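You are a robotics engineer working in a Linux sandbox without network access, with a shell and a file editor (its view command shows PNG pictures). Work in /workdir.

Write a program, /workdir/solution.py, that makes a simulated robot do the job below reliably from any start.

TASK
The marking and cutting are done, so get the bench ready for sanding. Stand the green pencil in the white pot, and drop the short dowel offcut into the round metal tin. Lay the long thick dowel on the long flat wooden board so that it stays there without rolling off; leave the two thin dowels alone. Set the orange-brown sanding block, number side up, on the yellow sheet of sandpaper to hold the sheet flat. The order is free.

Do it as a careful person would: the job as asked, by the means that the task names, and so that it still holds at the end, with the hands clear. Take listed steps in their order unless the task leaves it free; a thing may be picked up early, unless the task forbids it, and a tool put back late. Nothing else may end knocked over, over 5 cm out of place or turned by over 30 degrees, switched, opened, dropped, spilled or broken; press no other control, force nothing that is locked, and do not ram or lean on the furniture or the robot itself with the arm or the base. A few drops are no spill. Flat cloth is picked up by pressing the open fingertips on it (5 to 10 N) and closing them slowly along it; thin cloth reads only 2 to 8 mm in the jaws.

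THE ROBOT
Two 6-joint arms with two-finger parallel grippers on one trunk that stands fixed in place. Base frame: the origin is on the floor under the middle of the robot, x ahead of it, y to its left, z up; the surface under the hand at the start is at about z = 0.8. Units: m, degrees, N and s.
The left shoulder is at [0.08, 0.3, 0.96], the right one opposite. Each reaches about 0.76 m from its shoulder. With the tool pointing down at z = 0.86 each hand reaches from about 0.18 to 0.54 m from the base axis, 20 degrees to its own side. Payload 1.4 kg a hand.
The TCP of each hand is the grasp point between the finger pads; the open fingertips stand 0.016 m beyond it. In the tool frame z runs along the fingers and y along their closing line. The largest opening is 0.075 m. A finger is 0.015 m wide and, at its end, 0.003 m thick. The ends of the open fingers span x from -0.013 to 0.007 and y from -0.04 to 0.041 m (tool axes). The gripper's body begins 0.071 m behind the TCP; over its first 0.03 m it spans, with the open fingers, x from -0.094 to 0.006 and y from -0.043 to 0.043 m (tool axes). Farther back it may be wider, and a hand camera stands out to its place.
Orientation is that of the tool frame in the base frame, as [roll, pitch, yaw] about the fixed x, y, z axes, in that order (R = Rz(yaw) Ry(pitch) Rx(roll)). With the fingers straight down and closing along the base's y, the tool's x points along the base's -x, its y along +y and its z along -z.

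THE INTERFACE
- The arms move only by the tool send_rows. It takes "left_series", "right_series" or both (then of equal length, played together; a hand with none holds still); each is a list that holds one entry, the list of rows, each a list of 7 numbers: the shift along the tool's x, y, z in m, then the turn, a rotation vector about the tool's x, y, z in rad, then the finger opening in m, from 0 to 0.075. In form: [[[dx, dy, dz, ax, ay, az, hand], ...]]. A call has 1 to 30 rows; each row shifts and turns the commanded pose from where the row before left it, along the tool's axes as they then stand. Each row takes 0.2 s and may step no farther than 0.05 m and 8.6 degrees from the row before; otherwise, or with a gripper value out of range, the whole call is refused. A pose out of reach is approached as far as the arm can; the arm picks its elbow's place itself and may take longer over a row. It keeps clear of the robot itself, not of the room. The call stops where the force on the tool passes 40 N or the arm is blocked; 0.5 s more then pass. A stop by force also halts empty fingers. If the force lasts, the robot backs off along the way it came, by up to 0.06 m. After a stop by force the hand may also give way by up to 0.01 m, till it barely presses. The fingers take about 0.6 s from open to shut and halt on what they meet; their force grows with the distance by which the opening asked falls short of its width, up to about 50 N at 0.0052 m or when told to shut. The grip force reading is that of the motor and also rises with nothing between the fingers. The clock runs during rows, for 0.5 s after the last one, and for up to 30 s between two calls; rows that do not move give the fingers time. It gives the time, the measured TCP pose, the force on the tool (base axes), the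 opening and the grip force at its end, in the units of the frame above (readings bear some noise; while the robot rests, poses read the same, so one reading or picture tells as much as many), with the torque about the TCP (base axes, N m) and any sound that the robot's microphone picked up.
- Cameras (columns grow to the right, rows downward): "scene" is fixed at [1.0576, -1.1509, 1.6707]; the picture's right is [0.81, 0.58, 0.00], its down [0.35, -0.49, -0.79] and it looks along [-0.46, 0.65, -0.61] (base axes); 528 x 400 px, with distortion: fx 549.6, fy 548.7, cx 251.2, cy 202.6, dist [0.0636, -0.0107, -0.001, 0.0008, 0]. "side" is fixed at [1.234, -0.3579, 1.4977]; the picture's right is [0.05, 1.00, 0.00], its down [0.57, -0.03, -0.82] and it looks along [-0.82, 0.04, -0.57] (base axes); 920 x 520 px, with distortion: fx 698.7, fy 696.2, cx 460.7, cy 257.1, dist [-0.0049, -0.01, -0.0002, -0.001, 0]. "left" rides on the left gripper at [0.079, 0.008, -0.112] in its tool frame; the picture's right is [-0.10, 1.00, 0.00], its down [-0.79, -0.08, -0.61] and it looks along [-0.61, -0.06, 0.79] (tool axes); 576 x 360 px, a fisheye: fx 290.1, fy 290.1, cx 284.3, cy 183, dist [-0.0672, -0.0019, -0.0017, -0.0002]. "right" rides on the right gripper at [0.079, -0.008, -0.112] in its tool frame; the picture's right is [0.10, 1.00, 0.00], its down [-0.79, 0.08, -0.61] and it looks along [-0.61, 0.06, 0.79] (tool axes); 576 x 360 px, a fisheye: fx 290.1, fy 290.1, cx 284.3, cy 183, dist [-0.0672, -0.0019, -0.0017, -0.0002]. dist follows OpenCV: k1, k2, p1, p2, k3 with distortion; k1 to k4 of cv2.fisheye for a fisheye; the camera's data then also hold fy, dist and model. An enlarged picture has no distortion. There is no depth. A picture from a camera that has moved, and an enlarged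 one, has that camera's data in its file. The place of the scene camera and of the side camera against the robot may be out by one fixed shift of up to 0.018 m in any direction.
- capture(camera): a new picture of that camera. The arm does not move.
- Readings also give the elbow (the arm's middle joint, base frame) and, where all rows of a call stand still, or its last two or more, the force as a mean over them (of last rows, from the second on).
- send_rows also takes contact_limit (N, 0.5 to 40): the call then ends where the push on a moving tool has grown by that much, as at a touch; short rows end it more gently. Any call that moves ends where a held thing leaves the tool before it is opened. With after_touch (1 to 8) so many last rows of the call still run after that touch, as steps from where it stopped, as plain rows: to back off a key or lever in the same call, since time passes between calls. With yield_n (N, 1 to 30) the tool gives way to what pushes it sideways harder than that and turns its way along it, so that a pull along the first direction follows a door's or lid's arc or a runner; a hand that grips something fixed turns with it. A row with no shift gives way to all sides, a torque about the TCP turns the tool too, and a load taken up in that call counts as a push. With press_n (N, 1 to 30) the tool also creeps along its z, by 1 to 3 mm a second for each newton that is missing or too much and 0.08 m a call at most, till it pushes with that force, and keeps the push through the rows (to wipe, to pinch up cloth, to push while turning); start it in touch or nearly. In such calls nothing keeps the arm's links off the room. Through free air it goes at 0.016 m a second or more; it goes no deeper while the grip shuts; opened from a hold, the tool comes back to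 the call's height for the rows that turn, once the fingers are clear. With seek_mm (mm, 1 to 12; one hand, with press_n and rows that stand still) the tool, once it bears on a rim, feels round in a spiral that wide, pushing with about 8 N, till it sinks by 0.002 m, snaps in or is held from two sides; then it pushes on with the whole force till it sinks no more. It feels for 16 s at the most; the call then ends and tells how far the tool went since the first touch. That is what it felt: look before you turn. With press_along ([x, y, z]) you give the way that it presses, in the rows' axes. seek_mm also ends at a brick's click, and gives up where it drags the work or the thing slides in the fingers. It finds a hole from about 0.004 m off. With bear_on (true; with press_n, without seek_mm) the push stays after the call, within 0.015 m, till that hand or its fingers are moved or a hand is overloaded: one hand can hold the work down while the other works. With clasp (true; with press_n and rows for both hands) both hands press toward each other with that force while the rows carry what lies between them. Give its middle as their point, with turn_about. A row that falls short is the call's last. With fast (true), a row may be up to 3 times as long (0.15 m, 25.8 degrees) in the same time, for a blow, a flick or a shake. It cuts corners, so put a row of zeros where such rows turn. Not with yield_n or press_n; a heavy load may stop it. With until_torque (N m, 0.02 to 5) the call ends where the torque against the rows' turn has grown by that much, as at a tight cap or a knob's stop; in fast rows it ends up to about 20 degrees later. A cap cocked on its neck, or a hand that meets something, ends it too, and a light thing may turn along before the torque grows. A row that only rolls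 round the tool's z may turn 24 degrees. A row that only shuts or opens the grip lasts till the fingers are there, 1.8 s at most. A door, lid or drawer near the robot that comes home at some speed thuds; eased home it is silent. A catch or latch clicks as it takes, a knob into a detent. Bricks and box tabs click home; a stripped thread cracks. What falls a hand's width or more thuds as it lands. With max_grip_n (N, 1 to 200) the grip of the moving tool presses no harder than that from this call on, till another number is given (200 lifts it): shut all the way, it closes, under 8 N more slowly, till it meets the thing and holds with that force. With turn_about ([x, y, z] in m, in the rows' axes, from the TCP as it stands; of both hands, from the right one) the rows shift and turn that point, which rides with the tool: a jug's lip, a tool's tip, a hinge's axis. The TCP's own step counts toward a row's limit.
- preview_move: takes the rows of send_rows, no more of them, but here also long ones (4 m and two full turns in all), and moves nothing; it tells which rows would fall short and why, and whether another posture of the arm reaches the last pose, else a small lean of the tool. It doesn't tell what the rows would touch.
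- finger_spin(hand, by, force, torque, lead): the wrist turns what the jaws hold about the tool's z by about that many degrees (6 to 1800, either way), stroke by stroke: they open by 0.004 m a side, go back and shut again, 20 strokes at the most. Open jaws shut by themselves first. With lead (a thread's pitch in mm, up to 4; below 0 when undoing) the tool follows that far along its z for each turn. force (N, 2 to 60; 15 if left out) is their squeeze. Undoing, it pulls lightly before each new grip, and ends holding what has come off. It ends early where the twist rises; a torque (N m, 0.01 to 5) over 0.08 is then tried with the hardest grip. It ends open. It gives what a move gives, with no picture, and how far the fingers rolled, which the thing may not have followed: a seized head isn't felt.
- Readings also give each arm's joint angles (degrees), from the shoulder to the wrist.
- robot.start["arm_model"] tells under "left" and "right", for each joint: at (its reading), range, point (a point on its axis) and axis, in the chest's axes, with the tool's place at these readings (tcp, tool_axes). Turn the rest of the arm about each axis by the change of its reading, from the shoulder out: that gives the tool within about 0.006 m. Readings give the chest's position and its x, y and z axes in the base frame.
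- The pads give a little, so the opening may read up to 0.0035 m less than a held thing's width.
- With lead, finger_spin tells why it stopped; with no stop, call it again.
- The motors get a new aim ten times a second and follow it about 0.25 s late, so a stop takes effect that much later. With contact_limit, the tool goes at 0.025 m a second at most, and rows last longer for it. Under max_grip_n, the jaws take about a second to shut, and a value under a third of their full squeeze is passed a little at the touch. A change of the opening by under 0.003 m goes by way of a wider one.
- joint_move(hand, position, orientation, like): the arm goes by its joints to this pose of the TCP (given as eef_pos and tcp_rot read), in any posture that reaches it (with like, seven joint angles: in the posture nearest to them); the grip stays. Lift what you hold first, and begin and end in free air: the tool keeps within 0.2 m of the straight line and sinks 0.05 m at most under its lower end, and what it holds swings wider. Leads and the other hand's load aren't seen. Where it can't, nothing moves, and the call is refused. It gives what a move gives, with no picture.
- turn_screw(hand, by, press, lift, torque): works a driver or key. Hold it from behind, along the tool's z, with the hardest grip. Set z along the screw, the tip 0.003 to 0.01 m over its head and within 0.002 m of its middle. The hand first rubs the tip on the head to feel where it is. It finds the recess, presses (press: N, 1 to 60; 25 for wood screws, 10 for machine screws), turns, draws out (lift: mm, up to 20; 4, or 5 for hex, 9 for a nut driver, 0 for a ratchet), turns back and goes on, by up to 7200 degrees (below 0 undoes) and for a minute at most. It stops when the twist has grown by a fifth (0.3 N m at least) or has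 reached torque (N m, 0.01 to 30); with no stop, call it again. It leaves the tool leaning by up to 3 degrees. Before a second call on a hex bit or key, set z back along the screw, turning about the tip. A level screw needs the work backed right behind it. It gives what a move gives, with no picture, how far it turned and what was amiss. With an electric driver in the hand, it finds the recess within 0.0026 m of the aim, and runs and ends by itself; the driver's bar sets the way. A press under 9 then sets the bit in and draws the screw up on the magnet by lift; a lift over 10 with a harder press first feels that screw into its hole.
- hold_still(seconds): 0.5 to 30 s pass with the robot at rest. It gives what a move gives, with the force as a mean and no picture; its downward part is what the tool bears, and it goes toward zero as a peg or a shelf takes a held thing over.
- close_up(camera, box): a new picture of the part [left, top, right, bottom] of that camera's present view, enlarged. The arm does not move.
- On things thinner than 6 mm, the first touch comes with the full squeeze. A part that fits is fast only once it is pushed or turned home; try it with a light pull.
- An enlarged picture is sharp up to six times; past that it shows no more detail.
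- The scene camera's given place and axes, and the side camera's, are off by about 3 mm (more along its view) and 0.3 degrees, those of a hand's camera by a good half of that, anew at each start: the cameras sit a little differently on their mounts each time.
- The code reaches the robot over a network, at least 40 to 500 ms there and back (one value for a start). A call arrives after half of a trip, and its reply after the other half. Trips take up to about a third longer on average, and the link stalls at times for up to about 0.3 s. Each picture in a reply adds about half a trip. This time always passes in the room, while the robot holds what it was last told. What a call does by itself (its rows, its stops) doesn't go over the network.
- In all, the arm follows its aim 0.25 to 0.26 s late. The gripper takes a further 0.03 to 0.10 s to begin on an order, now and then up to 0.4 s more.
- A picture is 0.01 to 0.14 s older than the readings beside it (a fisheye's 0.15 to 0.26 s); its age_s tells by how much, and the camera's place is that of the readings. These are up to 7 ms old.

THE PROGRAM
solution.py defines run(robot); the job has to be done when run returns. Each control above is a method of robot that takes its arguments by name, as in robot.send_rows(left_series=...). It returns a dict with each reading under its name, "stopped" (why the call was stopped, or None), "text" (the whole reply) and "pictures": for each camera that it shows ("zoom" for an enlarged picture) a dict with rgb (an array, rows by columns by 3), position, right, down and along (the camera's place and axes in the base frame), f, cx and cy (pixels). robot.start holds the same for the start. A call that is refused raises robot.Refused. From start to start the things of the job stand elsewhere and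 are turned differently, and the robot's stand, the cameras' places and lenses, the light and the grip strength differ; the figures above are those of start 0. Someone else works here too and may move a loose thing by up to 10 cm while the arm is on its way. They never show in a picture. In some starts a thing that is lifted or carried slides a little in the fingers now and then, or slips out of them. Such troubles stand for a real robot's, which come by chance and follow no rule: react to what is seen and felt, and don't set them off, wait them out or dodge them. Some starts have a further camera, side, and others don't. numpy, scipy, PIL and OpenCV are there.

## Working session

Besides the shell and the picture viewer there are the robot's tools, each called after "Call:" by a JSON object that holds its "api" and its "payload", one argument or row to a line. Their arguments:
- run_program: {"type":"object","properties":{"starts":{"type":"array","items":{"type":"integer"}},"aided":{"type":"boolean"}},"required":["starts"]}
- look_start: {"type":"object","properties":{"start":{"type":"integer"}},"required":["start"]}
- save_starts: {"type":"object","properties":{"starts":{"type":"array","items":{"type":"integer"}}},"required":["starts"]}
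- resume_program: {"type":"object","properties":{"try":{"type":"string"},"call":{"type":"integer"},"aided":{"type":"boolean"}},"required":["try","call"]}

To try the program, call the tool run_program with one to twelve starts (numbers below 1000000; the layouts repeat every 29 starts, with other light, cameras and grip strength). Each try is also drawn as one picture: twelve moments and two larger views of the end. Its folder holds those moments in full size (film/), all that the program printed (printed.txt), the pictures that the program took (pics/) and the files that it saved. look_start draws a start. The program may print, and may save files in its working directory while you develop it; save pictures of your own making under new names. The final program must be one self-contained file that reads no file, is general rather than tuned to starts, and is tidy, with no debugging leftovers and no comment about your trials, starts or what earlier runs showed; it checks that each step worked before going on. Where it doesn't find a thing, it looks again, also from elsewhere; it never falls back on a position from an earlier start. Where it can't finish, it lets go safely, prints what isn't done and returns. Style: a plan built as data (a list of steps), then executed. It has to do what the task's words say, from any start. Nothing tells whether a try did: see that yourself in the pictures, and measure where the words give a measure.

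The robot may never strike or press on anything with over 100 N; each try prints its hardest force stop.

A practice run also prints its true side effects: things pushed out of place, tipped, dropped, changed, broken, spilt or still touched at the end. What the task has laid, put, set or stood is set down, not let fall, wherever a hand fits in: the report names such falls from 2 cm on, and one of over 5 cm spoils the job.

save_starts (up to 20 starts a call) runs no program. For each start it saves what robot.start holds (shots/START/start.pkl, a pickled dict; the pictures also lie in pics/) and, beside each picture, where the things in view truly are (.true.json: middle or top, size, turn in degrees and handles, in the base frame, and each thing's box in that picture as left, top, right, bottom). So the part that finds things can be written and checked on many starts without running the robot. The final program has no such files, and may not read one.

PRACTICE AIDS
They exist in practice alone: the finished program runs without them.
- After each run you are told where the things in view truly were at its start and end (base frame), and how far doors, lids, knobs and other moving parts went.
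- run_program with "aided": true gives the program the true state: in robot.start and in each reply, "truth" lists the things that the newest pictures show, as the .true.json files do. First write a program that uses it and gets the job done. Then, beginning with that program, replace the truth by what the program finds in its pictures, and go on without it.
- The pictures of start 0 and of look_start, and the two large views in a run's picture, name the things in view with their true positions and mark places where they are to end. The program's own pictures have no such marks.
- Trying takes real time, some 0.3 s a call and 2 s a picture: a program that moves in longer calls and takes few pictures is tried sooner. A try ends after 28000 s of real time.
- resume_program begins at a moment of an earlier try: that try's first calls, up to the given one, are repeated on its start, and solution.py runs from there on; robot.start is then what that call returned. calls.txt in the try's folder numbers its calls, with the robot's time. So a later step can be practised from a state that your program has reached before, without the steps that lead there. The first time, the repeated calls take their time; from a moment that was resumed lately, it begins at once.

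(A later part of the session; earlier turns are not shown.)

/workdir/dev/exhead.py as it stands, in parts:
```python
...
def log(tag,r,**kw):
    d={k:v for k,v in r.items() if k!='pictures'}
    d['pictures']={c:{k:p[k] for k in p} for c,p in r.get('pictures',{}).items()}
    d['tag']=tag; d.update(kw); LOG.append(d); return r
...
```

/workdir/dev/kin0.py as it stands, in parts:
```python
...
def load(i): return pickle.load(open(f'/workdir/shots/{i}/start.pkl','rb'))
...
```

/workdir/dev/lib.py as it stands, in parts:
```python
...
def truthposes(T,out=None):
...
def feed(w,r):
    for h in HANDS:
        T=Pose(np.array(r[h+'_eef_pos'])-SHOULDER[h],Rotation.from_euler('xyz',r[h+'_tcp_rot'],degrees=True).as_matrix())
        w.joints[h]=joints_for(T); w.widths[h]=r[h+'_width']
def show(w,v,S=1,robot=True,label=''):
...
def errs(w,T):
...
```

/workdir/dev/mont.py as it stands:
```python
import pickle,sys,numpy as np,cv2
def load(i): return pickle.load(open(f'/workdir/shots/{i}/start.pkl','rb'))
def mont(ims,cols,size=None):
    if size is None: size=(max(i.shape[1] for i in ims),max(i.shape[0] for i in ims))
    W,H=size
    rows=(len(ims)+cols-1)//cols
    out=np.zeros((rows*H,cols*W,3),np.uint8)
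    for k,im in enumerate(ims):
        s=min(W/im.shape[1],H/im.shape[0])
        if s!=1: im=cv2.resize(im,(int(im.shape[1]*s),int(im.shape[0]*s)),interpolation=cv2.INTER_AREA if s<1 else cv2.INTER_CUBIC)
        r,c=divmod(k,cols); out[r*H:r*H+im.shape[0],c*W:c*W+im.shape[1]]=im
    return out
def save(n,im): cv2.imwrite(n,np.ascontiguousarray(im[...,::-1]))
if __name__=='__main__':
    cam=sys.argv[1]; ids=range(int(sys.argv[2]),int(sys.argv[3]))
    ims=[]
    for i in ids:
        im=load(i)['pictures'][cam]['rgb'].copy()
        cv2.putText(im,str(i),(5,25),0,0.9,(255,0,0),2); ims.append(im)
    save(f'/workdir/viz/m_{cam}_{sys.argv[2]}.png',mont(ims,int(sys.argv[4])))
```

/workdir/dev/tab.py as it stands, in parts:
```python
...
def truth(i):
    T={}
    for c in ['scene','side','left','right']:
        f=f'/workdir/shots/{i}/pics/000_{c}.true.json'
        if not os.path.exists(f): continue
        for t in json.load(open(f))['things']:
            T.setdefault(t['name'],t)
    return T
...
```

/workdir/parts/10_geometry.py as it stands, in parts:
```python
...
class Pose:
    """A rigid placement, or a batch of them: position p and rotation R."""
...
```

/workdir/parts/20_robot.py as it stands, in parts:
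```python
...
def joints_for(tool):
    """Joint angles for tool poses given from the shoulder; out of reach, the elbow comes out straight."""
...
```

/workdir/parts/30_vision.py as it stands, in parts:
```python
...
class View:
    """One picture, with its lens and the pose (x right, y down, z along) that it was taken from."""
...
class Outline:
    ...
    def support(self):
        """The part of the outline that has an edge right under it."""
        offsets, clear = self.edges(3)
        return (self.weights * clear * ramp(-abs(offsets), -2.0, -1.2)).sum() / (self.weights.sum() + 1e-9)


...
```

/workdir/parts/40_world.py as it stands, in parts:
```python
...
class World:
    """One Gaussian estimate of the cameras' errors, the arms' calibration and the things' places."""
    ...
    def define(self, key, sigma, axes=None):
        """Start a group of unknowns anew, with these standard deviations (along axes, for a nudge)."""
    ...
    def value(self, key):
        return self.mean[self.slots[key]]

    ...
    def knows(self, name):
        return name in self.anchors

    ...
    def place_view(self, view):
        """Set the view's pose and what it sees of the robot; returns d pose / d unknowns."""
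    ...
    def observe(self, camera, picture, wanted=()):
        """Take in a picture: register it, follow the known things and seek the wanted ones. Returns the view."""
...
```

View /workdir/start0/pics/000_side.png

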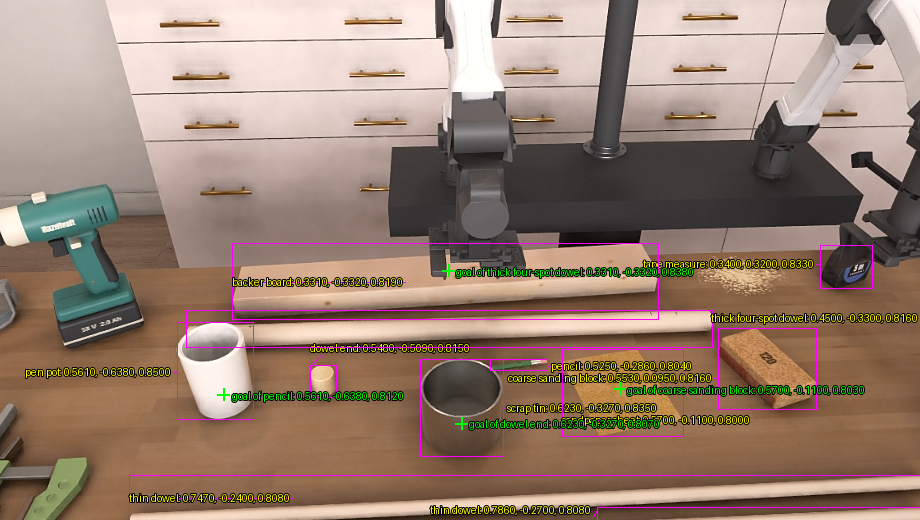

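```bash
cd /workdir/dev; export OPENBLAS_NUM_THREADS=1; cat > t_log.py <<'E'
from lib import *
run=sys.argv[1]; L=pickle.load(open(f'/workdir/runs/{run}/log.pkl','rb'))
s=L[0]; w=World(); feed(w,s); T=truthposes(s['truth']); ims=[]; zs=[]
def one(c,p,lab,wanted):
    t=time.time(); v=w.observe(c,p,wanted)
    print(lab,c,f'{time.time()-t:.1f}s',''.join(str(min(9,int(v.support[n]*10))) if v.share.get(n,0)>.1 else '-' for n in KINDS),v.moved,errs(w,T),np.degrees(w.value((c,'joints'))) if c in HANDS else '',w.value('picture')[:3]*1e3,flush=True)
    return v
for c in ('scene','side'): ims.append(show(w,one(c,s['pictures'][c],0,[n for n in KINDS if not w.knows(n)]),label=c))
for i,d in enumerate(L):
    if d['tag']=='move': feed(w,d)
    if d['tag']=='cap' and i<59:
        c=d.get('hand') or d['cam']; ims.append(show(w,one(c,d['pictures'][c],i,[]),label=str(i)))
    if i>69 and d['tag'] in('zoom','cap'):
        c=d.get('hand') or d['cam']; v=View(c,d['pictures']['zoom' if d['tag']=='zoom' else c]); w.define('picture',[1e-4]*6); w.place_view(v); zs.append(show(w,v,label=str(i))); print(i,v.rgb.shape)
save('/workdir/viz/a.png',mont(ims[2:14],3,(576,360))); save('/workdir/viz/b.png',mont(ims[14:30],4,(480,300)))
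if zs: save('/workdir/viz/c.png',mont([z for z in zs if z.shape[1]!=576],4,(480,480)));save('/workdir/viz/d.png',mont([z for z in zs if z.shape[1]==576],3))
E
python3 t_log.py 004_start4
```

```text
0 scene 4.1s 999-9999999 ['board', 'dowel', 'thin dowel', 'pot', 'tin', 'block', 'sheet', 'pencil', 'grey block', 'offcut'] off [-18.8  -6.2] pen 6 pot 6 off 1 tin 2 dow 5 boa 6 blo 4 she 2 gre 8 [other thin dowel MISSING]   [-0.  0. -0.]
0 side 0.7s 999-8999999 [] off [-15.5  -5.5] pen 5 pot 4 off 0 tin 0 dow 1 boa 5 blo 0 she 0 gre 2 [other thin dowel MISSING]   [ 0. -0.  0.]
3 left 0.3s 999--899996 [] off [-14.4  -4.5] pen 5 pot 3 off 0 tin 0 dow 1 boa 4 blo 0 she 0 gre 2 [other thin dowel MISSING]  [-0.2 -0.1 -0.   1.4  0.5  2.5] [-0. -0.  0.]
5 right 0.4s 999-5899994 [] off [-12.9  -4.3] pen 5 pot 3 off 0 tin 0 dow 0 boa 2 blo 1 she 0 gre 2 [other thin dowel MISSING]  [ 0.1 -0.1  0.   1.3 -0.4 -3.1] [-0. -0.  0.]
7 right 0.3s --9-5879998 [] off [-12.6  -4.5] pen 4 pot 3 off 1 tin 0 dow 0 boa 2 blo 1 she 0 gre 2 [other thin dowel MISSING]  [ 0.1  0.3  0.3  0.5 -0.4 -3.1] [-0.4  0.1 -0.1]
9 right 0.3s --9-7569997 [] off [-12.5  -4.6] pen 4 pot 3 off 1 tin 0 dow 0 boa 2 blo 0 she 0 gre 2 [other thin dowel MISSING]  [ 0.1  0.3  0.3  0.6 -0.4 -3.1] [ 0.1 -0.  -0.1]
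11 right 0.3s -99-6779998 [] off [-12.5  -4.6] pen 4 pot 2 off 1 tin 0 dow 0 boa 2 blo 0 she 0 gre 2 [other thin dowel MISSING]  [ 0.1  0.3  0.3  0.7 -0.4 -3.1] [-0.1 -0.1 -0.2]
13 right 0.2s --9-77-9--8 [] off [-12.6  -4.5] pen 4 pot 2 off 1 tin 0 dow 0 boa 2 blo 0 she 0 gre 2 [other thin dowel MISSING]  [ 0.2  0.3  0.4  0.8 -0.5 -2.9] [-0.1  0.2 -0.3]
15 right 0.3s --7--689-98 [] off [-12.9  -4.3] pen 5 pot 3 off 1 tin 0 dow 0 boa 2 blo 0 she 1 gre 2 [other thin dowel MISSING]  [ 0.1  0.2  0.7  0.9 -0.4 -3. ] [-0.  -0.2  0. ]
17 right 0.3s 999--9-99-9 [] off [-12.9  -4.4] pen 4 pot 2 off 1 tin 0 dow 0 boa 2 blo 1 she 0 gre 2 [other thin dowel MISSING]  [ 0.2  0.1  0.7  0.8 -0.4 -3. ] [0.  0.  0.1]
19 right 0.2s 999--9-79-9 [] off [-13.   -4.5] pen 4 pot 2 off 1 tin 1 dow 0 boa 2 blo 1 she 0 gre 2 [other thin dowel MISSING]  [ 0.2  0.1  0.7  0.8 -0.4 -3. ] [ 0.1 -0.2  0.1]
21 right 0.2s 999--9--9-9 [] off [-13.   -4.4] pen 4 pot 2 off 1 tin 1 dow 0 boa 2 blo 1 she 0 gre 2 [other thin dowel MISSING]  [ 0.2  0.1  0.6  0.7 -0.3 -2.9] [ 0.1 -0.4 -0.3]
23 right 0.3s 999--9899-9 [] off [-13.1  -4.4] pen 4 pot 2 off 1 tin 1 dow 0 boa 2 blo 1 she 0 gre 2 [other thin dowel MISSING]  [ 0.2 -0.   0.5  0.8 -0.4 -2.9] [-0.2 -0.2 -0. ]
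25 right 0.3s 999-7899995 [] off [-13.2  -4.5] pen 4 pot 2 off 1 tin 1 dow 0 boa 2 blo 1 she 0 gre 3 [other thin dowel MISSING]  [ 0.2  0.   0.6  0.6 -0.3 -3. ] [0.4 0.4 0.1]
27 right 0.3s 999-99--9-7 [] off [-13.2  -4.4] pen 4 pot 2 off 1 tin 1 dow 0 boa 2 blo 1 she 0 gre 3 [other thin dowel MISSING]  [ 0.2  0.   0.6  0.6 -0.4 -3. ] [ 0.2 -0.1 -0.1]
29 right 0.2s 999--9--9-9 [] off [-13.2  -4.5] pen 4 pot 2 off 1 tin 1 dow 0 boa 2 blo 1 she 0 gre 3 [other thin dowel MISSING]  [ 0.1 -0.1  0.5  0.7 -0.4 -3. ] [ 0.2 -0.1 -0.2]
31 right 0.2s 998--8--9-4 [] off [-13.2  -4.4] pen 4 pot 2 off 1 tin 1 dow 0 boa 2 blo 1 she 0 gre 3 [other thin dowel MISSING]  [ 0.1  0.3  0.3  0.6 -0.3 -3. ] [ 0.3 -0.2  0.3]
33 right 0.3s -99-8699995 [] off [-13.   -4.5] pen 4 pot 1 off 1 tin 0 dow 0 boa 2 blo 1 she 0 gre 3 [other thin dowel MISSING]  [ 0.1  0.2  0.1  0.9 -0.4 -3. ] [-0.6 -0.  -0. ]
35 right 0.2s -99--799--- [] off [-13.   -4.1] pen 5 pot 2 off 1 tin 0 dow 1 boa 2 blo 1 she 1 gre 2 [other thin dowel MISSING]  [ 0.1  0.4  0.2  0.9 -0.3 -3. ] [-0.1 -0.4 -0.2]
37 right 0.3s 999--6-99-5 [] off [-13.1  -4.2] pen 5 pot 2 off 1 tin 0 dow 1 boa 1 blo 1 she 0 gre 3 [other thin dowel MISSING]  [ 0.1  0.5  0.   0.9 -0.3 -3. ] [0.3 0.4 0. ]
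39 right 0.3s 999-77-99-4 [] off [-13.2  -4.2] pen 5 pot 2 off 1 tin 0 dow 1 boa 2 blo 1 she 0 gre 3 [other thin dowel MISSING]  [ 0.1  0.4  0.1  1.  -0.3 -3. ] [0.2 0.2 0. ]
41 right 0.4s 999-9999994 [] off [-13.4  -4.1] pen 5 pot 2 off 1 tin 0 dow 1 boa 1 blo 1 she 0 gre 3 [other thin dowel MISSING]  [ 0.1  0.4  0.1  1.  -0.3 -3. ] [0.2 0.  0. ]
44 left 0.3s 999-9-99996 [] off [-13.4  -3.9] pen 5 pot 2 off 1 tin 0 dow 0 boa 1 blo 1 she 0 gre 2 [other thin dowel MISSING]  [ 0.   0.1 -0.   1.3  0.6  2.7] [ 0.1  0.1 -0.3]
46 left 0.3s -99-7979996 [] off [-12.9  -4. ] pen 4 pot 2 off 1 tin 0 dow 0 boa 1 blo 1 she 0 gre 2 [other thin dowel MISSING]  [0.2 0.6 0.3 0.5 0.6 2.9] [-0.4  0.3 -0.4]
48 left 0.2s 897---99-9- [] off [-12.8  -4.1] pen 4 pot 2 off 1 tin 0 dow 0 boa 1 blo 1 she 0 gre 2 [other thin dowel MISSING]  [0.3 0.9 0.2 0.3 0.6 2.9] [ 0.   0.  -0.4]
50 left 0.2s --9---79-5- [] off [-12.6  -4. ] pen 4 pot 2 off 1 tin 1 dow 0 boa 1 blo 1 she 0 gre 2 [other thin dowel MISSING]  [0.2 0.9 0.2 0.3 0.6 2.9] [-0.1 -0.2 -0.2]
52 left 0.3s 899-79-99-6 [] off [-12.9  -4.4] pen 4 pot 2 off 1 tin 0 dow 0 boa 1 blo 1 she 0 gre 2 [other thin dowel MISSING]  [-0.1  1.2 -0.8  1.8  0.2  2.6] [-0.8  0.9 -1. ]
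54 left 0.4s 999-8999996 [] off [-12.7  -4.4] pen 4 pot 2 off 2 tin 1 dow 0 boa 1 blo 1 she 0 gre 2 [other thin dowel MISSING]  [-0.   1.6 -1.1  1.5  0.2  2.7] [ 0.4 -0.3  0.5]
56 left 0.3s 999--899985 [] off [-12.8  -4.4] pen 4 pot 2 off 1 tin 1 dow 0 boa 1 blo 1 she 0 gre 2 [other thin dowel MISSING]  [ 0.   1.7 -1.2  1.5  0.2  2.7] [-0.  -0.1  0.1]
57 scene 0.4s 999-9999999 [] off [-12.7  -4.3] pen 4 pot 2 off 1 tin 0 dow 0 boa 1 blo 1 she 0 gre 2 [other thin dowel MISSING]   [-0. -0. -0.]
58 side 0.4s 999-6999999 [] off [-12.5  -4. ] pen 4 pot 2 off 1 tin 0 dow 0 boa 1 blo 1 she 0 gre 2 [other thin dowel MISSING]   [-0. -0. -0.]
70 (399, 528, 3)
71 (518, 920, 3)
73 (399, 528, 3)
74 (518, 920, 3)
76 (399, 528, 3)
77 (518, 920, 3)
81 (360, 576, 3)
82 (399, 528, 3)
83 (518, 920, 3)
85 (360, 576, 3)
87 (360, 576, 3)
89 (360, 576, 3)
91 (360, 576, 3)
92 (399, 528, 3)
93 (518, 920, 3)
96 (360, 576, 3)
98 (360, 576, 3)
100 (360, 576, 3)
```

View /workdir/viz/a.png

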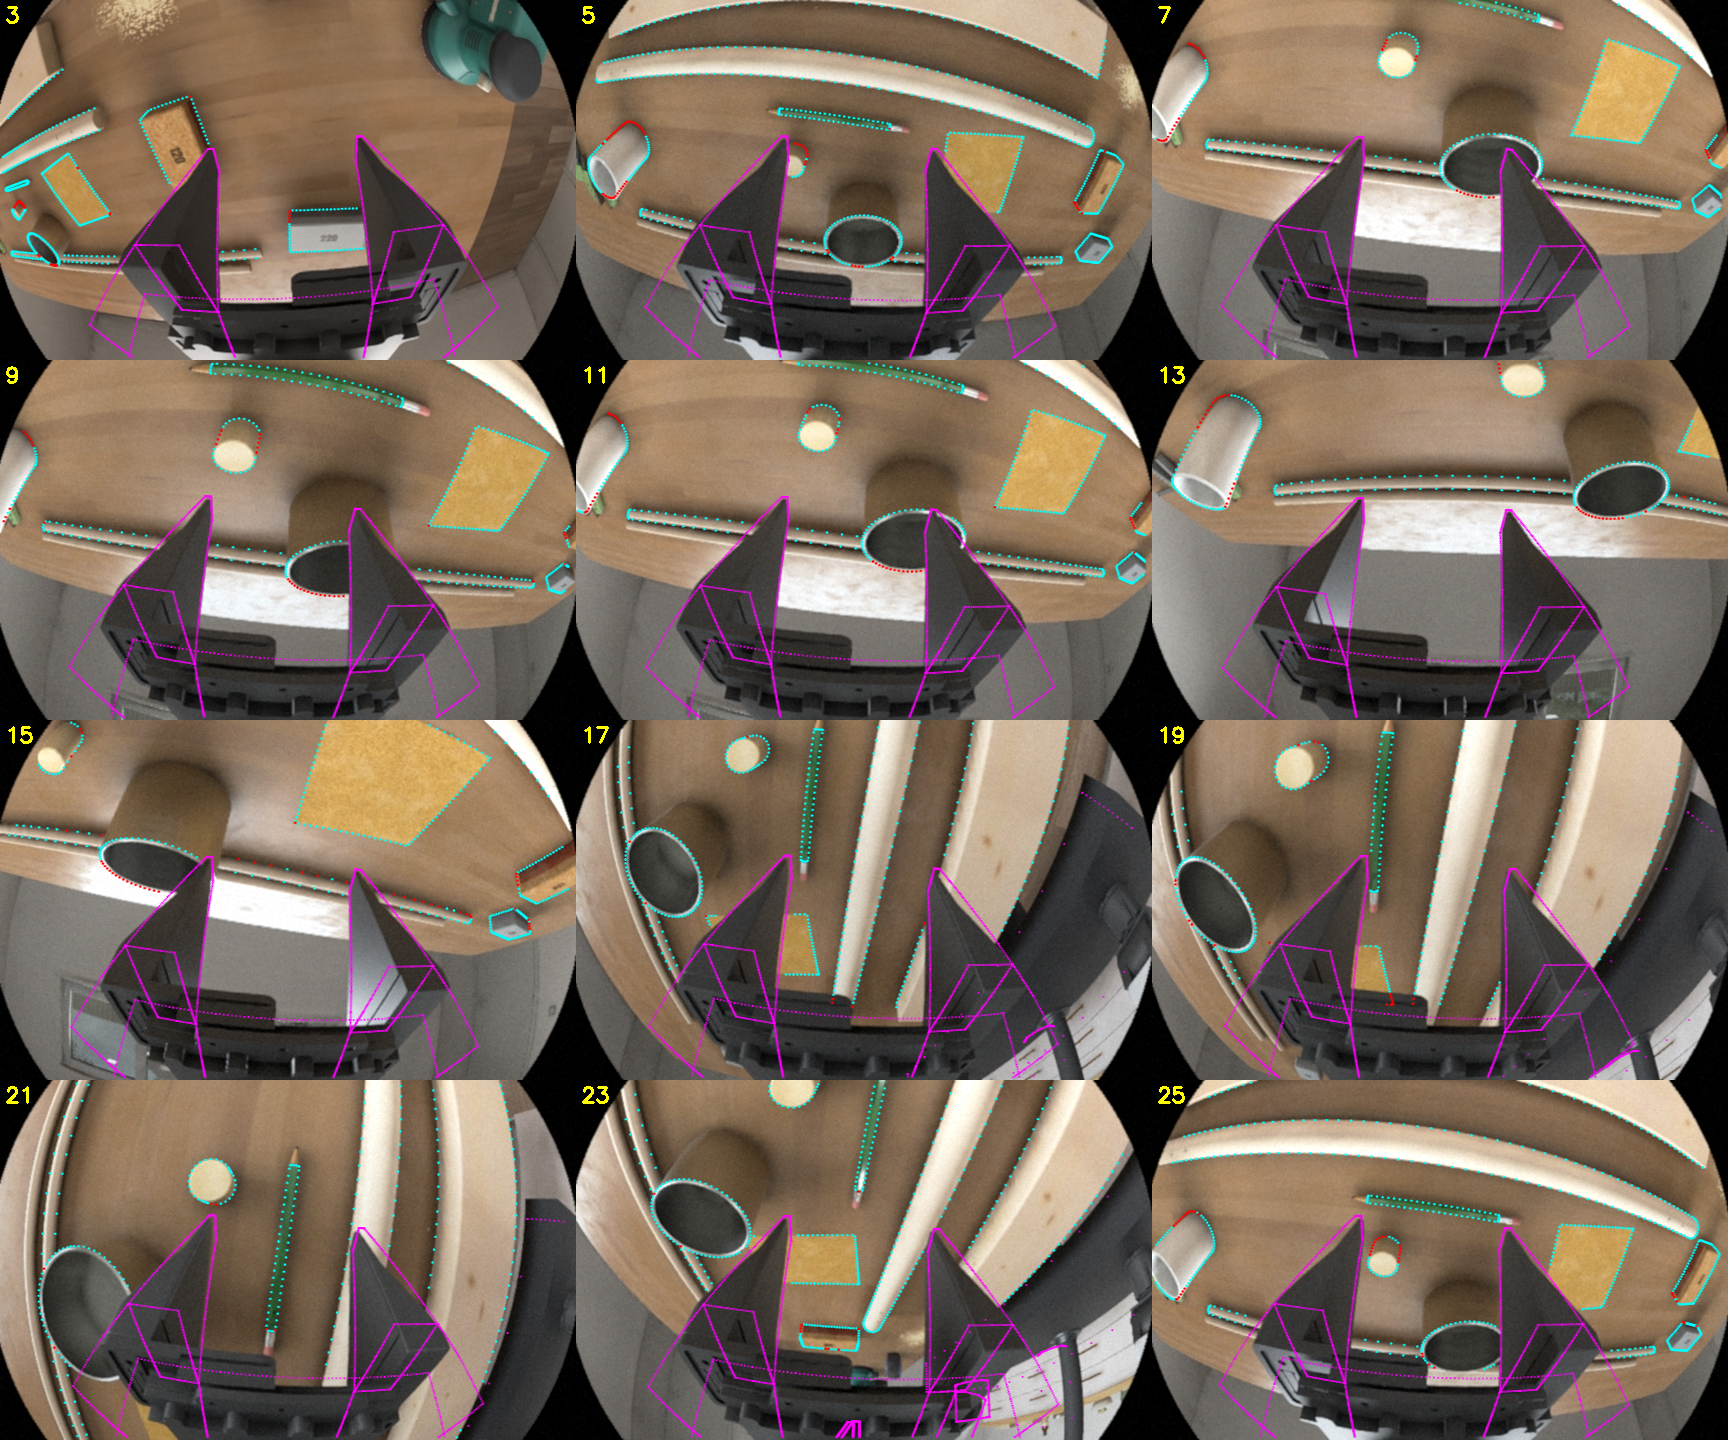

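View /workdir/viz/c.png

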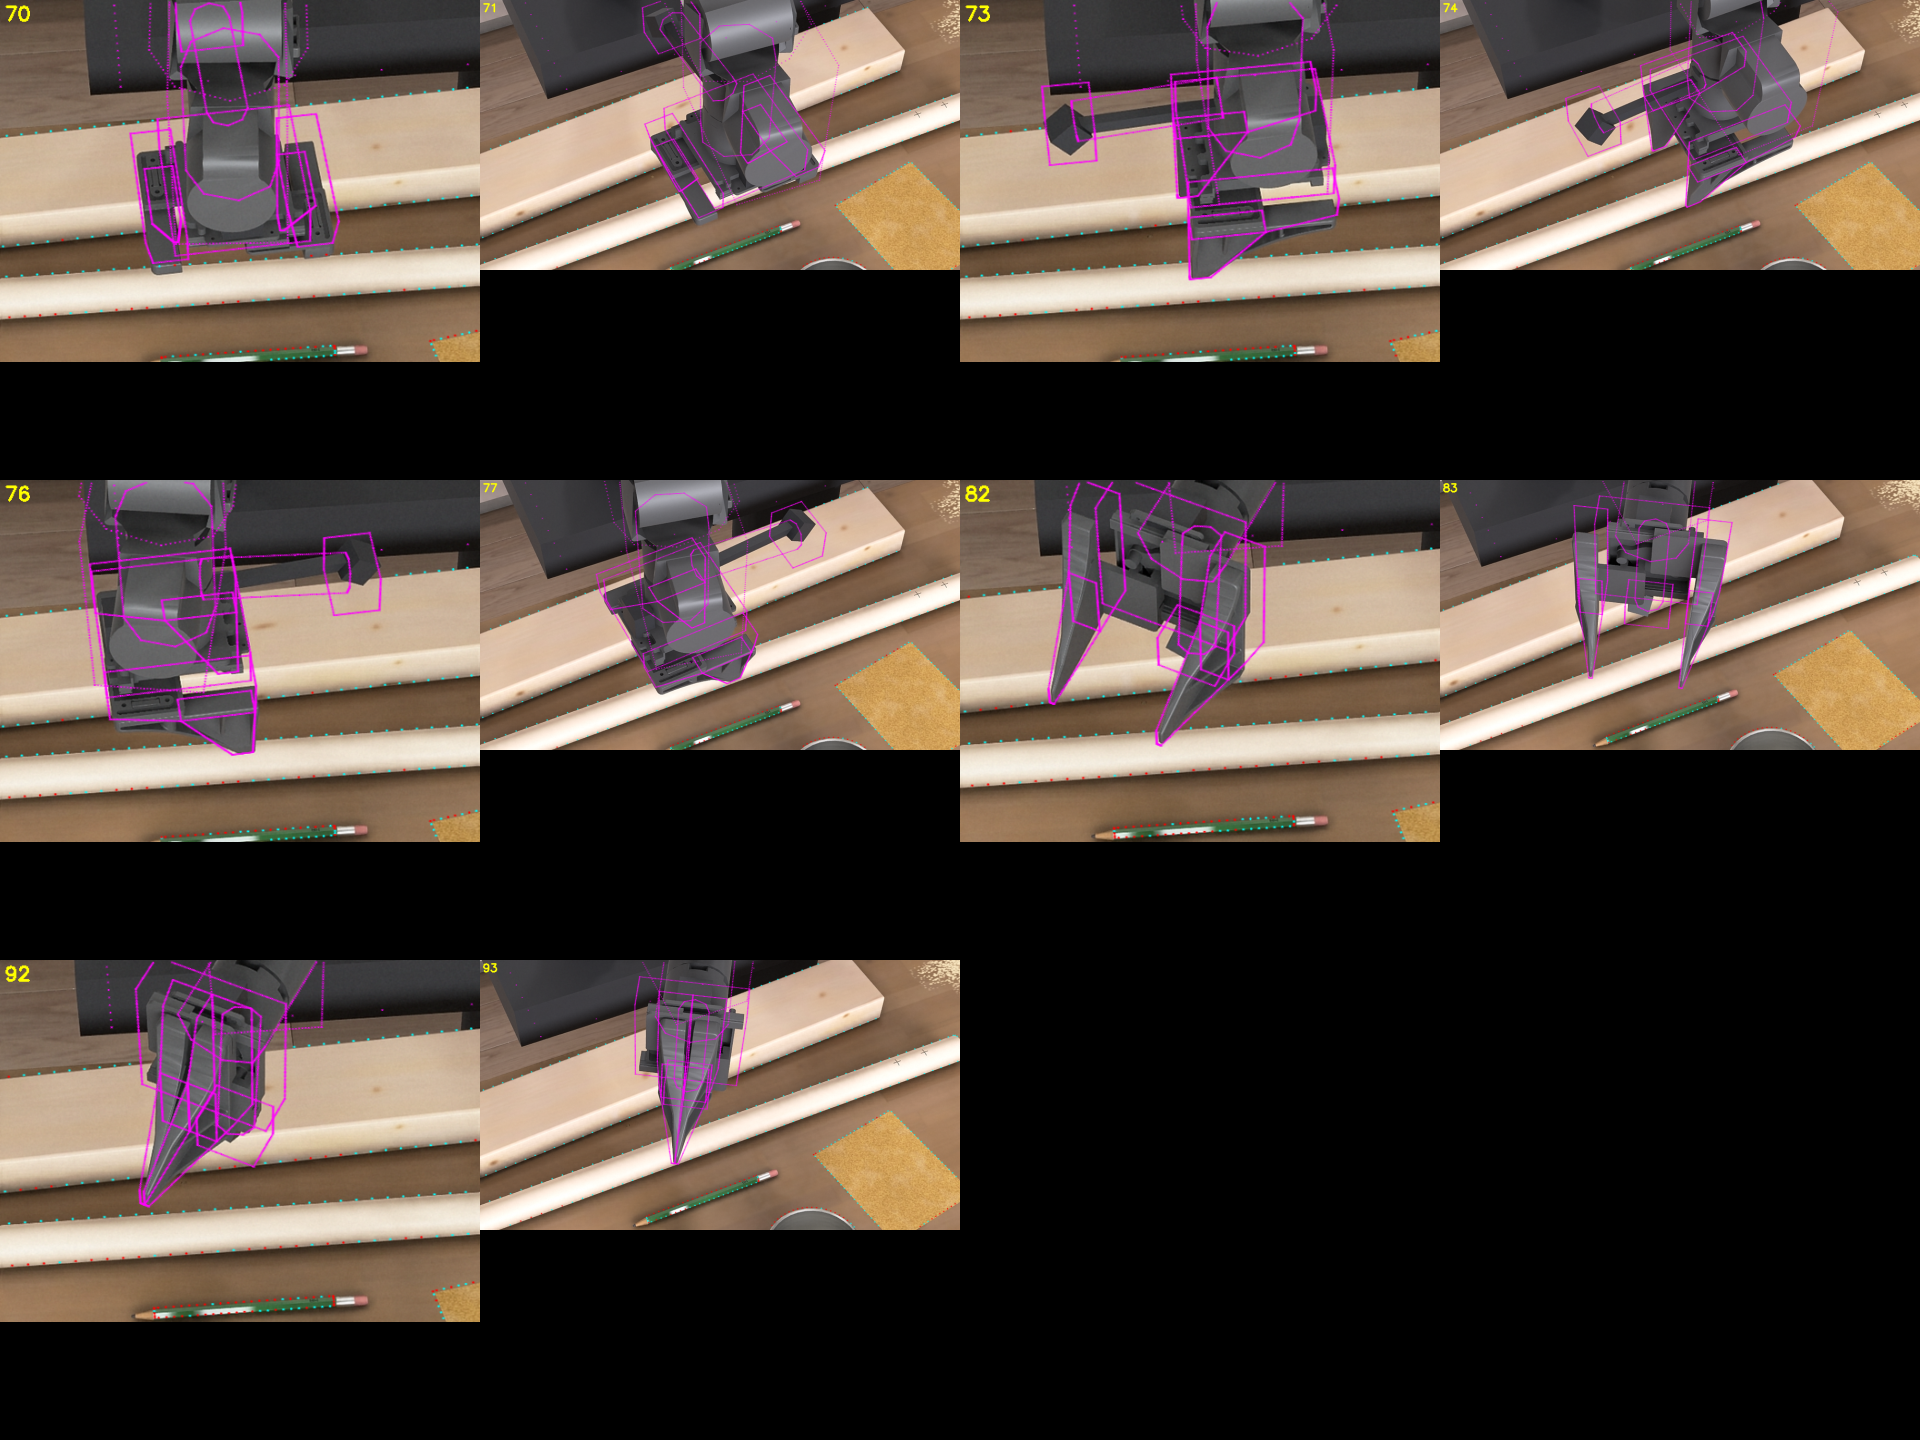

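View /workdir/viz/d.png

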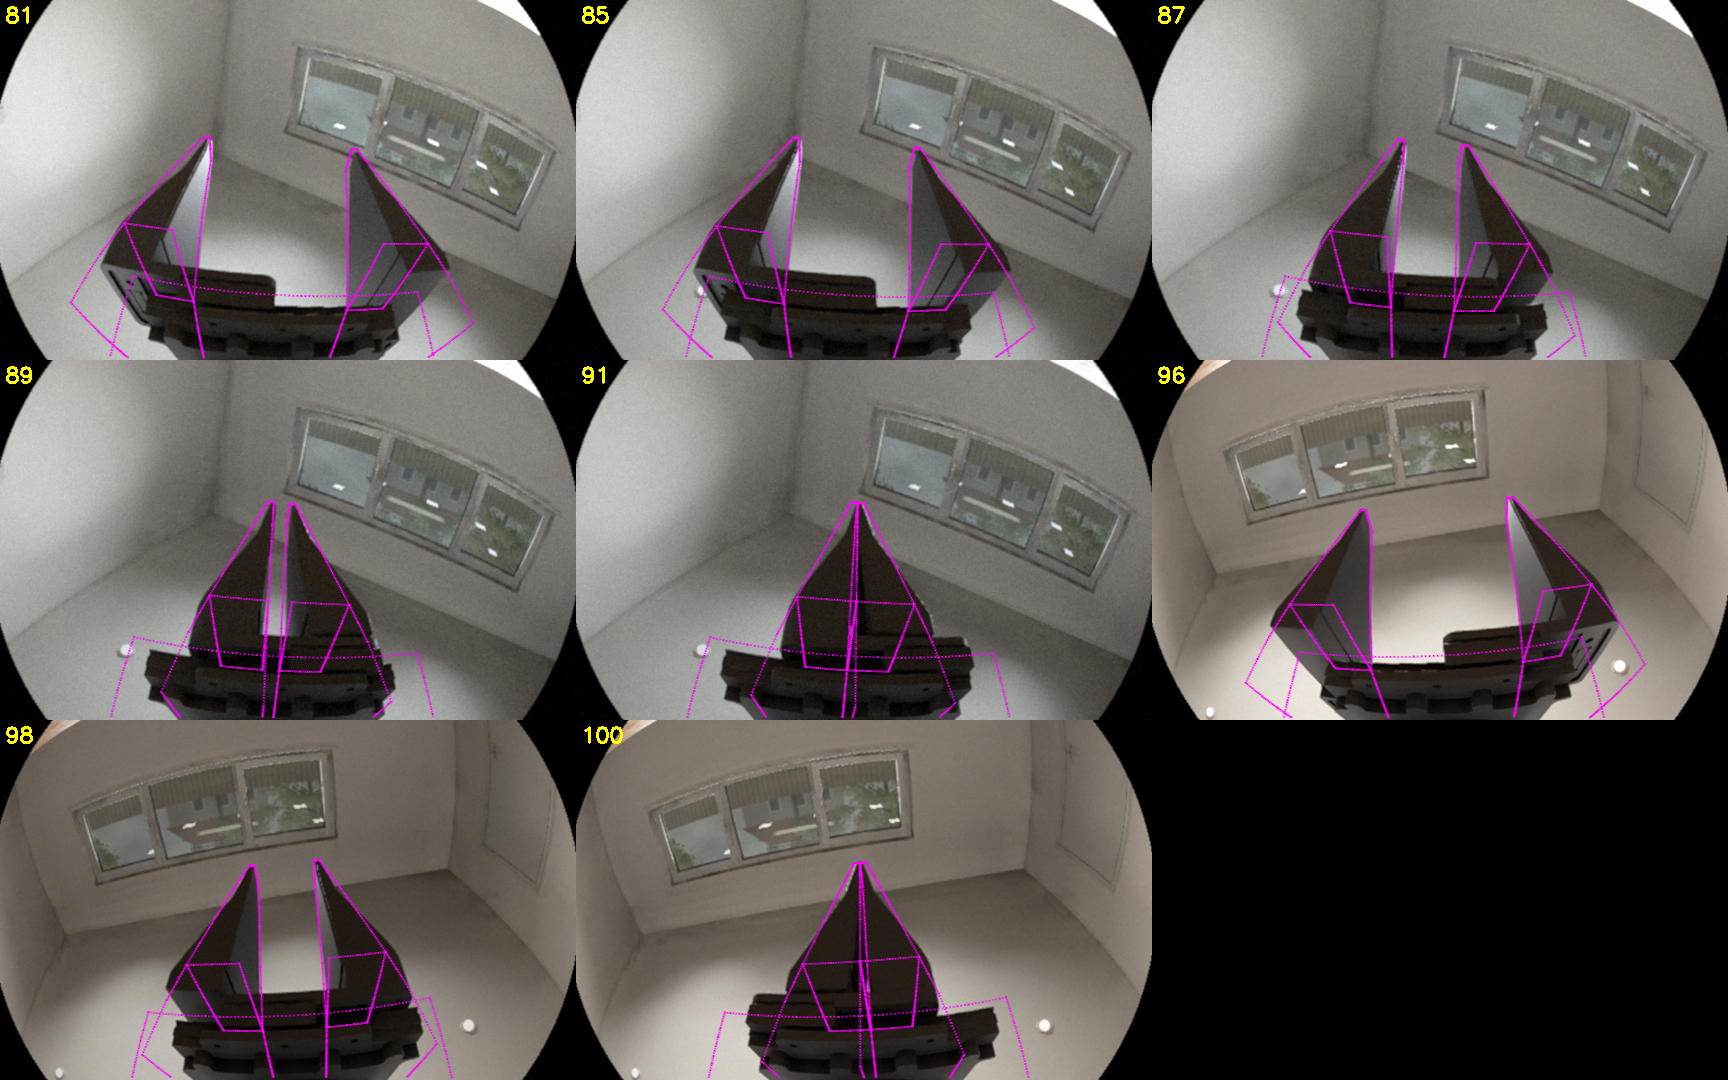

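```bash
cd /workdir/dev; export OPENBLAS_NUM_THREADS=1; cat > fr0.py <<'E'
from lib import *
np.set_printoptions(precision=2)
for run in ['004_start4','004_start12']:
    L=pickle.load(open(f'/workdir/runs/{run}/log.pkl','rb')); w=World(); feed(w,L[0]); prev=dict(w.joints)
    for i,d in enumerate(L[:43]):
        if d['tag']=='move' and d['hand']=='right':
            h=d['hand']; feed(w,d); q=joints_for(Pose(d['cmd'][0]-SHOULDER[h],d['cmd'][1]))
            print(i,''.join('+' if x>1 else '-' if x<-1 else '0' for x in np.degrees(q-prev[h])),np.degrees(w.joints[h]-q),(d[h+'_eef_pos']-d['cmd'][0])*1e3,d[h+'_mean force'],[k for k in d if 'reach' in k])
            prev[h]=q
E
python3 fr0.py; cat tab.py | head -30
```

```text
1 0--+00 [ 0.07  0.3   1.14 -0.84 -0.   -0.03] [-0.7  0.4 -6.4] [0.76, -0.2, -0.89] []
4 0+-+00 [ 0.26 -0.75  0.83 -0.79 -0.3  -0.24] [-0.1  0.5  0.6] [-5.63, 0.06, -2.2] []
6 -++-+- [ 0.24  0.03 -1.06  0.61 -0.36  0.24] [1.9 0.9 4.8] [-0.16, 0.51, 1.24] []
8 0++-00 [ 0.27 -0.67 -0.53  0.36 -0.44  0.27] [1.8 0.9 7.3] [0.41, 0.12, 1.8] []
10 0--+00 [ 0.31  0.38  0.67 -0.27 -0.36  0.28] [-1.7  1.7 -6. ] [-1.99, 0.24, -2.69] []
12 --+--+ [ 0.01  0.76 -0.36  0.2   0.33 -0.32] [ 0.8  0.6 -4.3] [6.06, -1.68, 0.92] []
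14 +0+--+ [-0.12 -1.07  0.87 -0.12  0.38 -0.44] [-2.8 -1.   3.5] [-4.28, -1.1, -0.04] []
16 ---++- [ 0.28  0.57 -0.32 -0.07  0.41  0.28] [ 1.5  3.  -2.3] [4.83, 0.95, 1.11] []
18 0++-00 [ 0.35 -0.69 -0.15  0.03  0.46  0.35] [1.4 3.6 4.4] [0.16, 0.24, 2.02] []
20 ++-+-+ [-0.01 -0.77  0.94 -0.89  0.46 -0.53] [-0.4  0.8  0.2] [-5.99, -2.26, 0.28] []
22 ---++- [ 0.12 -0.27  0.74 -0.8  -0.27  0.59] [-0.2  0.  -1.5] [-4.12, 1.04, -1.79] []
24 +-00-+ [ 0.04 -0.38  0.67 -0.37  0.31 -0.56] [-1.1  0.8 -0.5] [-3.46, 0.09, -1.56] []
26 --+-0+ [ 0.06  0.71 -0.11  0.02  0.07 -0.64] [-0.2  0.5 -3.7] [4.82, -0.29, 0.64] []
28 -+--+- [-0.01 -1.    1.07 -0.57 -0.37  0.25] [-1.8 -0.4  1.7] [-6.34, 2.73, -1.27] []
30 0-+--+ [-0.47  0.39  0.08 -0.54  0.44 -0.56] [ 1.2 -1.2 -1.6] [2.73, -0.84, 1.52] []
32 ++-0+- [-0.07 -0.64  0.88 -0.27 -0.44  0.4 ] [-2.8 -1.2 -0.5] [-5.17, 0.66, -3.01] []
34 ++---+ [-0.06 -1.01  1.36 -0.85 -0.06  0.13] [-0.9 -1.2  1.9] [-6.65, -4.02, -2.11] []
36 --++0- [ 0.15  0.06  0.95 -0.92 -0.1   0.15] [-0.7  0.4 -4.5] [2.54, 1.91, 0.34] []
38 -+-+0- [-0.   -0.84  0.78 -0.49 -0.18  0.2 ] [-1.2  0.3  1.7] [-6.13, 3.33, -2.67] []
40 +-+-0+ [-0.28  0.37 -0.    0.06  0.26 -0.38] [-0.4 -0.9 -1.7] [1.71, -0.24, 0.16] []
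42 ---+0- [-0.07  0.59  0.41  0.08  0.05  0.33] [-1.5  0.6 -3.9] [-0.15, 0.31, -2.48] []
1 0--+00 [-0.01  0.57  0.7  -0.36 -0.   -0.01] [-0.8 -0.1 -5.9] [-1.26, 0.17, -2.07] []
4 0+-+00 [ 0.14 -0.65  1.1  -0.75 -0.2  -0.16] [-1.1  0.1 -0.9] [-4.24, 0.7, -1.77] []
6 -++-+- [ 0.1  -0.2  -0.97  0.75 -0.38  0.29] [ 0.9 -0.2  5.9] [-1.37, 0.41, 1.74] []
8 0++-00 [ 0.15 -0.36 -0.82  0.65 -0.39  0.34] [1.7 0.2 6.3] [1.18, -0.43, 2.17] []
10 0--+00 [ 0.21  0.89  0.24 -0.05 -0.41  0.36] [-1.   0.8 -7.7] [-0.73, 0.14, -2.43] []
12 --+--+ [-0.05  0.73 -0.13  0.19  0.41 -0.28] [-0.2  0.6 -5.5] [6.54, -1.96, 1.25] []
14 +0+--+ [-0.04 -0.37  0.19  0.06  0.27 -0.12] [-0.9  0.1  1.7] [-5.63, -1.36, 0.15] []
16 ---++- [ 0.16  0.82 -0.51 -0.33  0.3   0.46] [ 3.2  2.  -2.9] [4.33, 0.68, 0.18] []
18 0++-00 [-0.03 -0.47 -0.22  0.09  0.18 -0.02] [1.4 0.4 3.6] [0.71, 0.45, 1.11] []
20 ++-+-+ [-0.09 -0.56  0.33 -0.02  0.25 -0.2 ] [-0.9 -0.3  1.9] [-5.93, -2.55, -0.26] []
22 ---++- [-0.03  0.1   0.63 -0.43 -0.23  0.15] [-1.2 -0.8 -3.5] [-2.71, 0.53, -2.23] []
24 +-00-+ [ 0.1  -0.3   0.27 -0.35  0.33 -0.3 ] [0.5 1.3 0.5] [-3.24, 0.31, -1.29] []
26 --+-0+ [ 0.09  0.74 -0.24  0.1  -0.03 -0.41] [ 0.2  0.4 -3.4] [4.96, -0.6, 0.87] []
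28 -+--+- [ 0.   -0.69  0.91 -0.12 -0.35  0.25] [-3.   0.1  0.6] [-3.26, 1.73, -0.35] []
30 0-+--+ [-0.16  0.36 -0.25 -0.75  0.3  -0.26] [ 4.  -1.1 -0.3] [2.52, -1.04, 1.11] []
32 ++-0+- [-0.05 -0.14  0.11  0.22 -0.1   0.23] [-1.5 -0.3  0.1] [-4.88, 0.31, -2.82] []
34 ++---+ [ 0.09 -0.62  0.64 -0.42 -0.01  0.27] [-0.9  0.6  2.1] [-7.39, -4.32, -2.25] []
36 --++0- [ 0.45  0.57 -0.02 -0.56 -0.3   0.45] [ 1.1  2.9 -3.4] [3.32, 2.44, 0.54] []
38 -+-+0- [-0.04 -1.04  1.52 -0.91 -0.11  0.16] [-2.2  0.9 -0.2] [-4.68, 3.1, -2.04] []
40 +-+-0+ [ 0.06  0.63  0.06 -0.09  0.05 -0.04] [ 0.   0.4 -3.3] [4.23, -0.67, 0.89] []
42 ---+0- [ 0.19  0.43  0.69 -0.43 -0.13  0.59] [-0.4  1.1 -4.6] [-0.06, 0.11, -2.33] []
import json,pickle,os,sys
import numpy as np
def truth(i):
    T={}
    for c in ['scene','side','left','right']:
        f=f'/workdir/shots/{i}/pics/000_{c}.true.json'
        if not os.path.exists(f): continue
        for t in json.load(open(f))['things']:
            T.setdefault(t['name'],t)
    return T
if __name__=='__main__':
  for i in range(40):
    T=truth(i)
    s=pickle.load(open(f'/workdir/shots/{i}/start.pkl','rb'))
    o=f'{i:2d} '
    for n in ['pencil','pen pot','dowel end','scrap tin','thick four-spot dowel','backer board top','coarse sanding block','sandpaper sheet']:
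        t=T.get(n)
        if t:
            c=t.get('centre',t.get('top'))
            o+= f"{n[:3]} {c[0]:.2f},{c[1]:5.2f}"+(f",{t.get('yaw',0):4.0f}" if n in('pencil','thick four-spot dowel','backer board top','coarse sanding block') else '')+"| " 
        else: o+= n+' none'
    print(o, T['pencil']['foot_top_z'])
  for i in range(40):
    s=pickle.load(open(f'/workdir/shots/{i}/start.pkl','rb'))
    print(i,s['left_eef_pos'],s['left_tcp_rot'],s['right_eef_pos'],s['right_tcp_rot'],s['chest position'],[ (c,p['rgb'].shape[:2],p['f']) for c,p in s['pictures'].items() if c in('scene','side','right')])
  names={}
  for i in range(40):
    for n,t in truth(i).items(): names.setdefault(n,set()).add(tuple(t.get('size',())))
  for n,v in names.items(): print(n,v)
```

```bash
cd /workdir; export OPENBLAS_NUM_THREADS=1; python3 - <<'E'
import pickle,json,sys
sys.path.insert(0,'dev')
s=pickle.load(open('shots/0/start.pkl','rb'))
for j in s['arm_model']['right']['joints']: print(j)
from tab import truth
import numpy as np
names={}
for i in range(29):
    T=truth(i); b=T['sandpaper sheet']['centre']
    for n,t in T.items():
        c=np.array(t.get('centre',t.get('top')))[:2]-b[:2]
        names.setdefault(n,[]).append([*c,t.get('foot_top_z',[0,0])[1],*t.get('size',[0,0])[:2]])
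for n,v in names.items():
    v=np.array(v); print(n,len(v),v.min(0).round(3),v.max(0).round(3)[:3])
for i in range(29):
    T=truth(i); o=f'{i:2d} '
    for n in ['pencil','pen pot','dowel end','scrap tin','thick four-spot dowel','coarse sanding block','sandpaper sheet']:
        t=T[n]; c=t['centre']; o+= f"{n[:5]} {c[0]:.2f},{c[1]:5.2f}"+(f",{t.get('yaw',0):4.0f}" if n in('pencil','coarse sanding block') else '')+"|"
    print(o)
E
```

```text
Traceback (most recent call last):
  File "<stdin>", line 4, in <module>
KeyError: 'joints'
```

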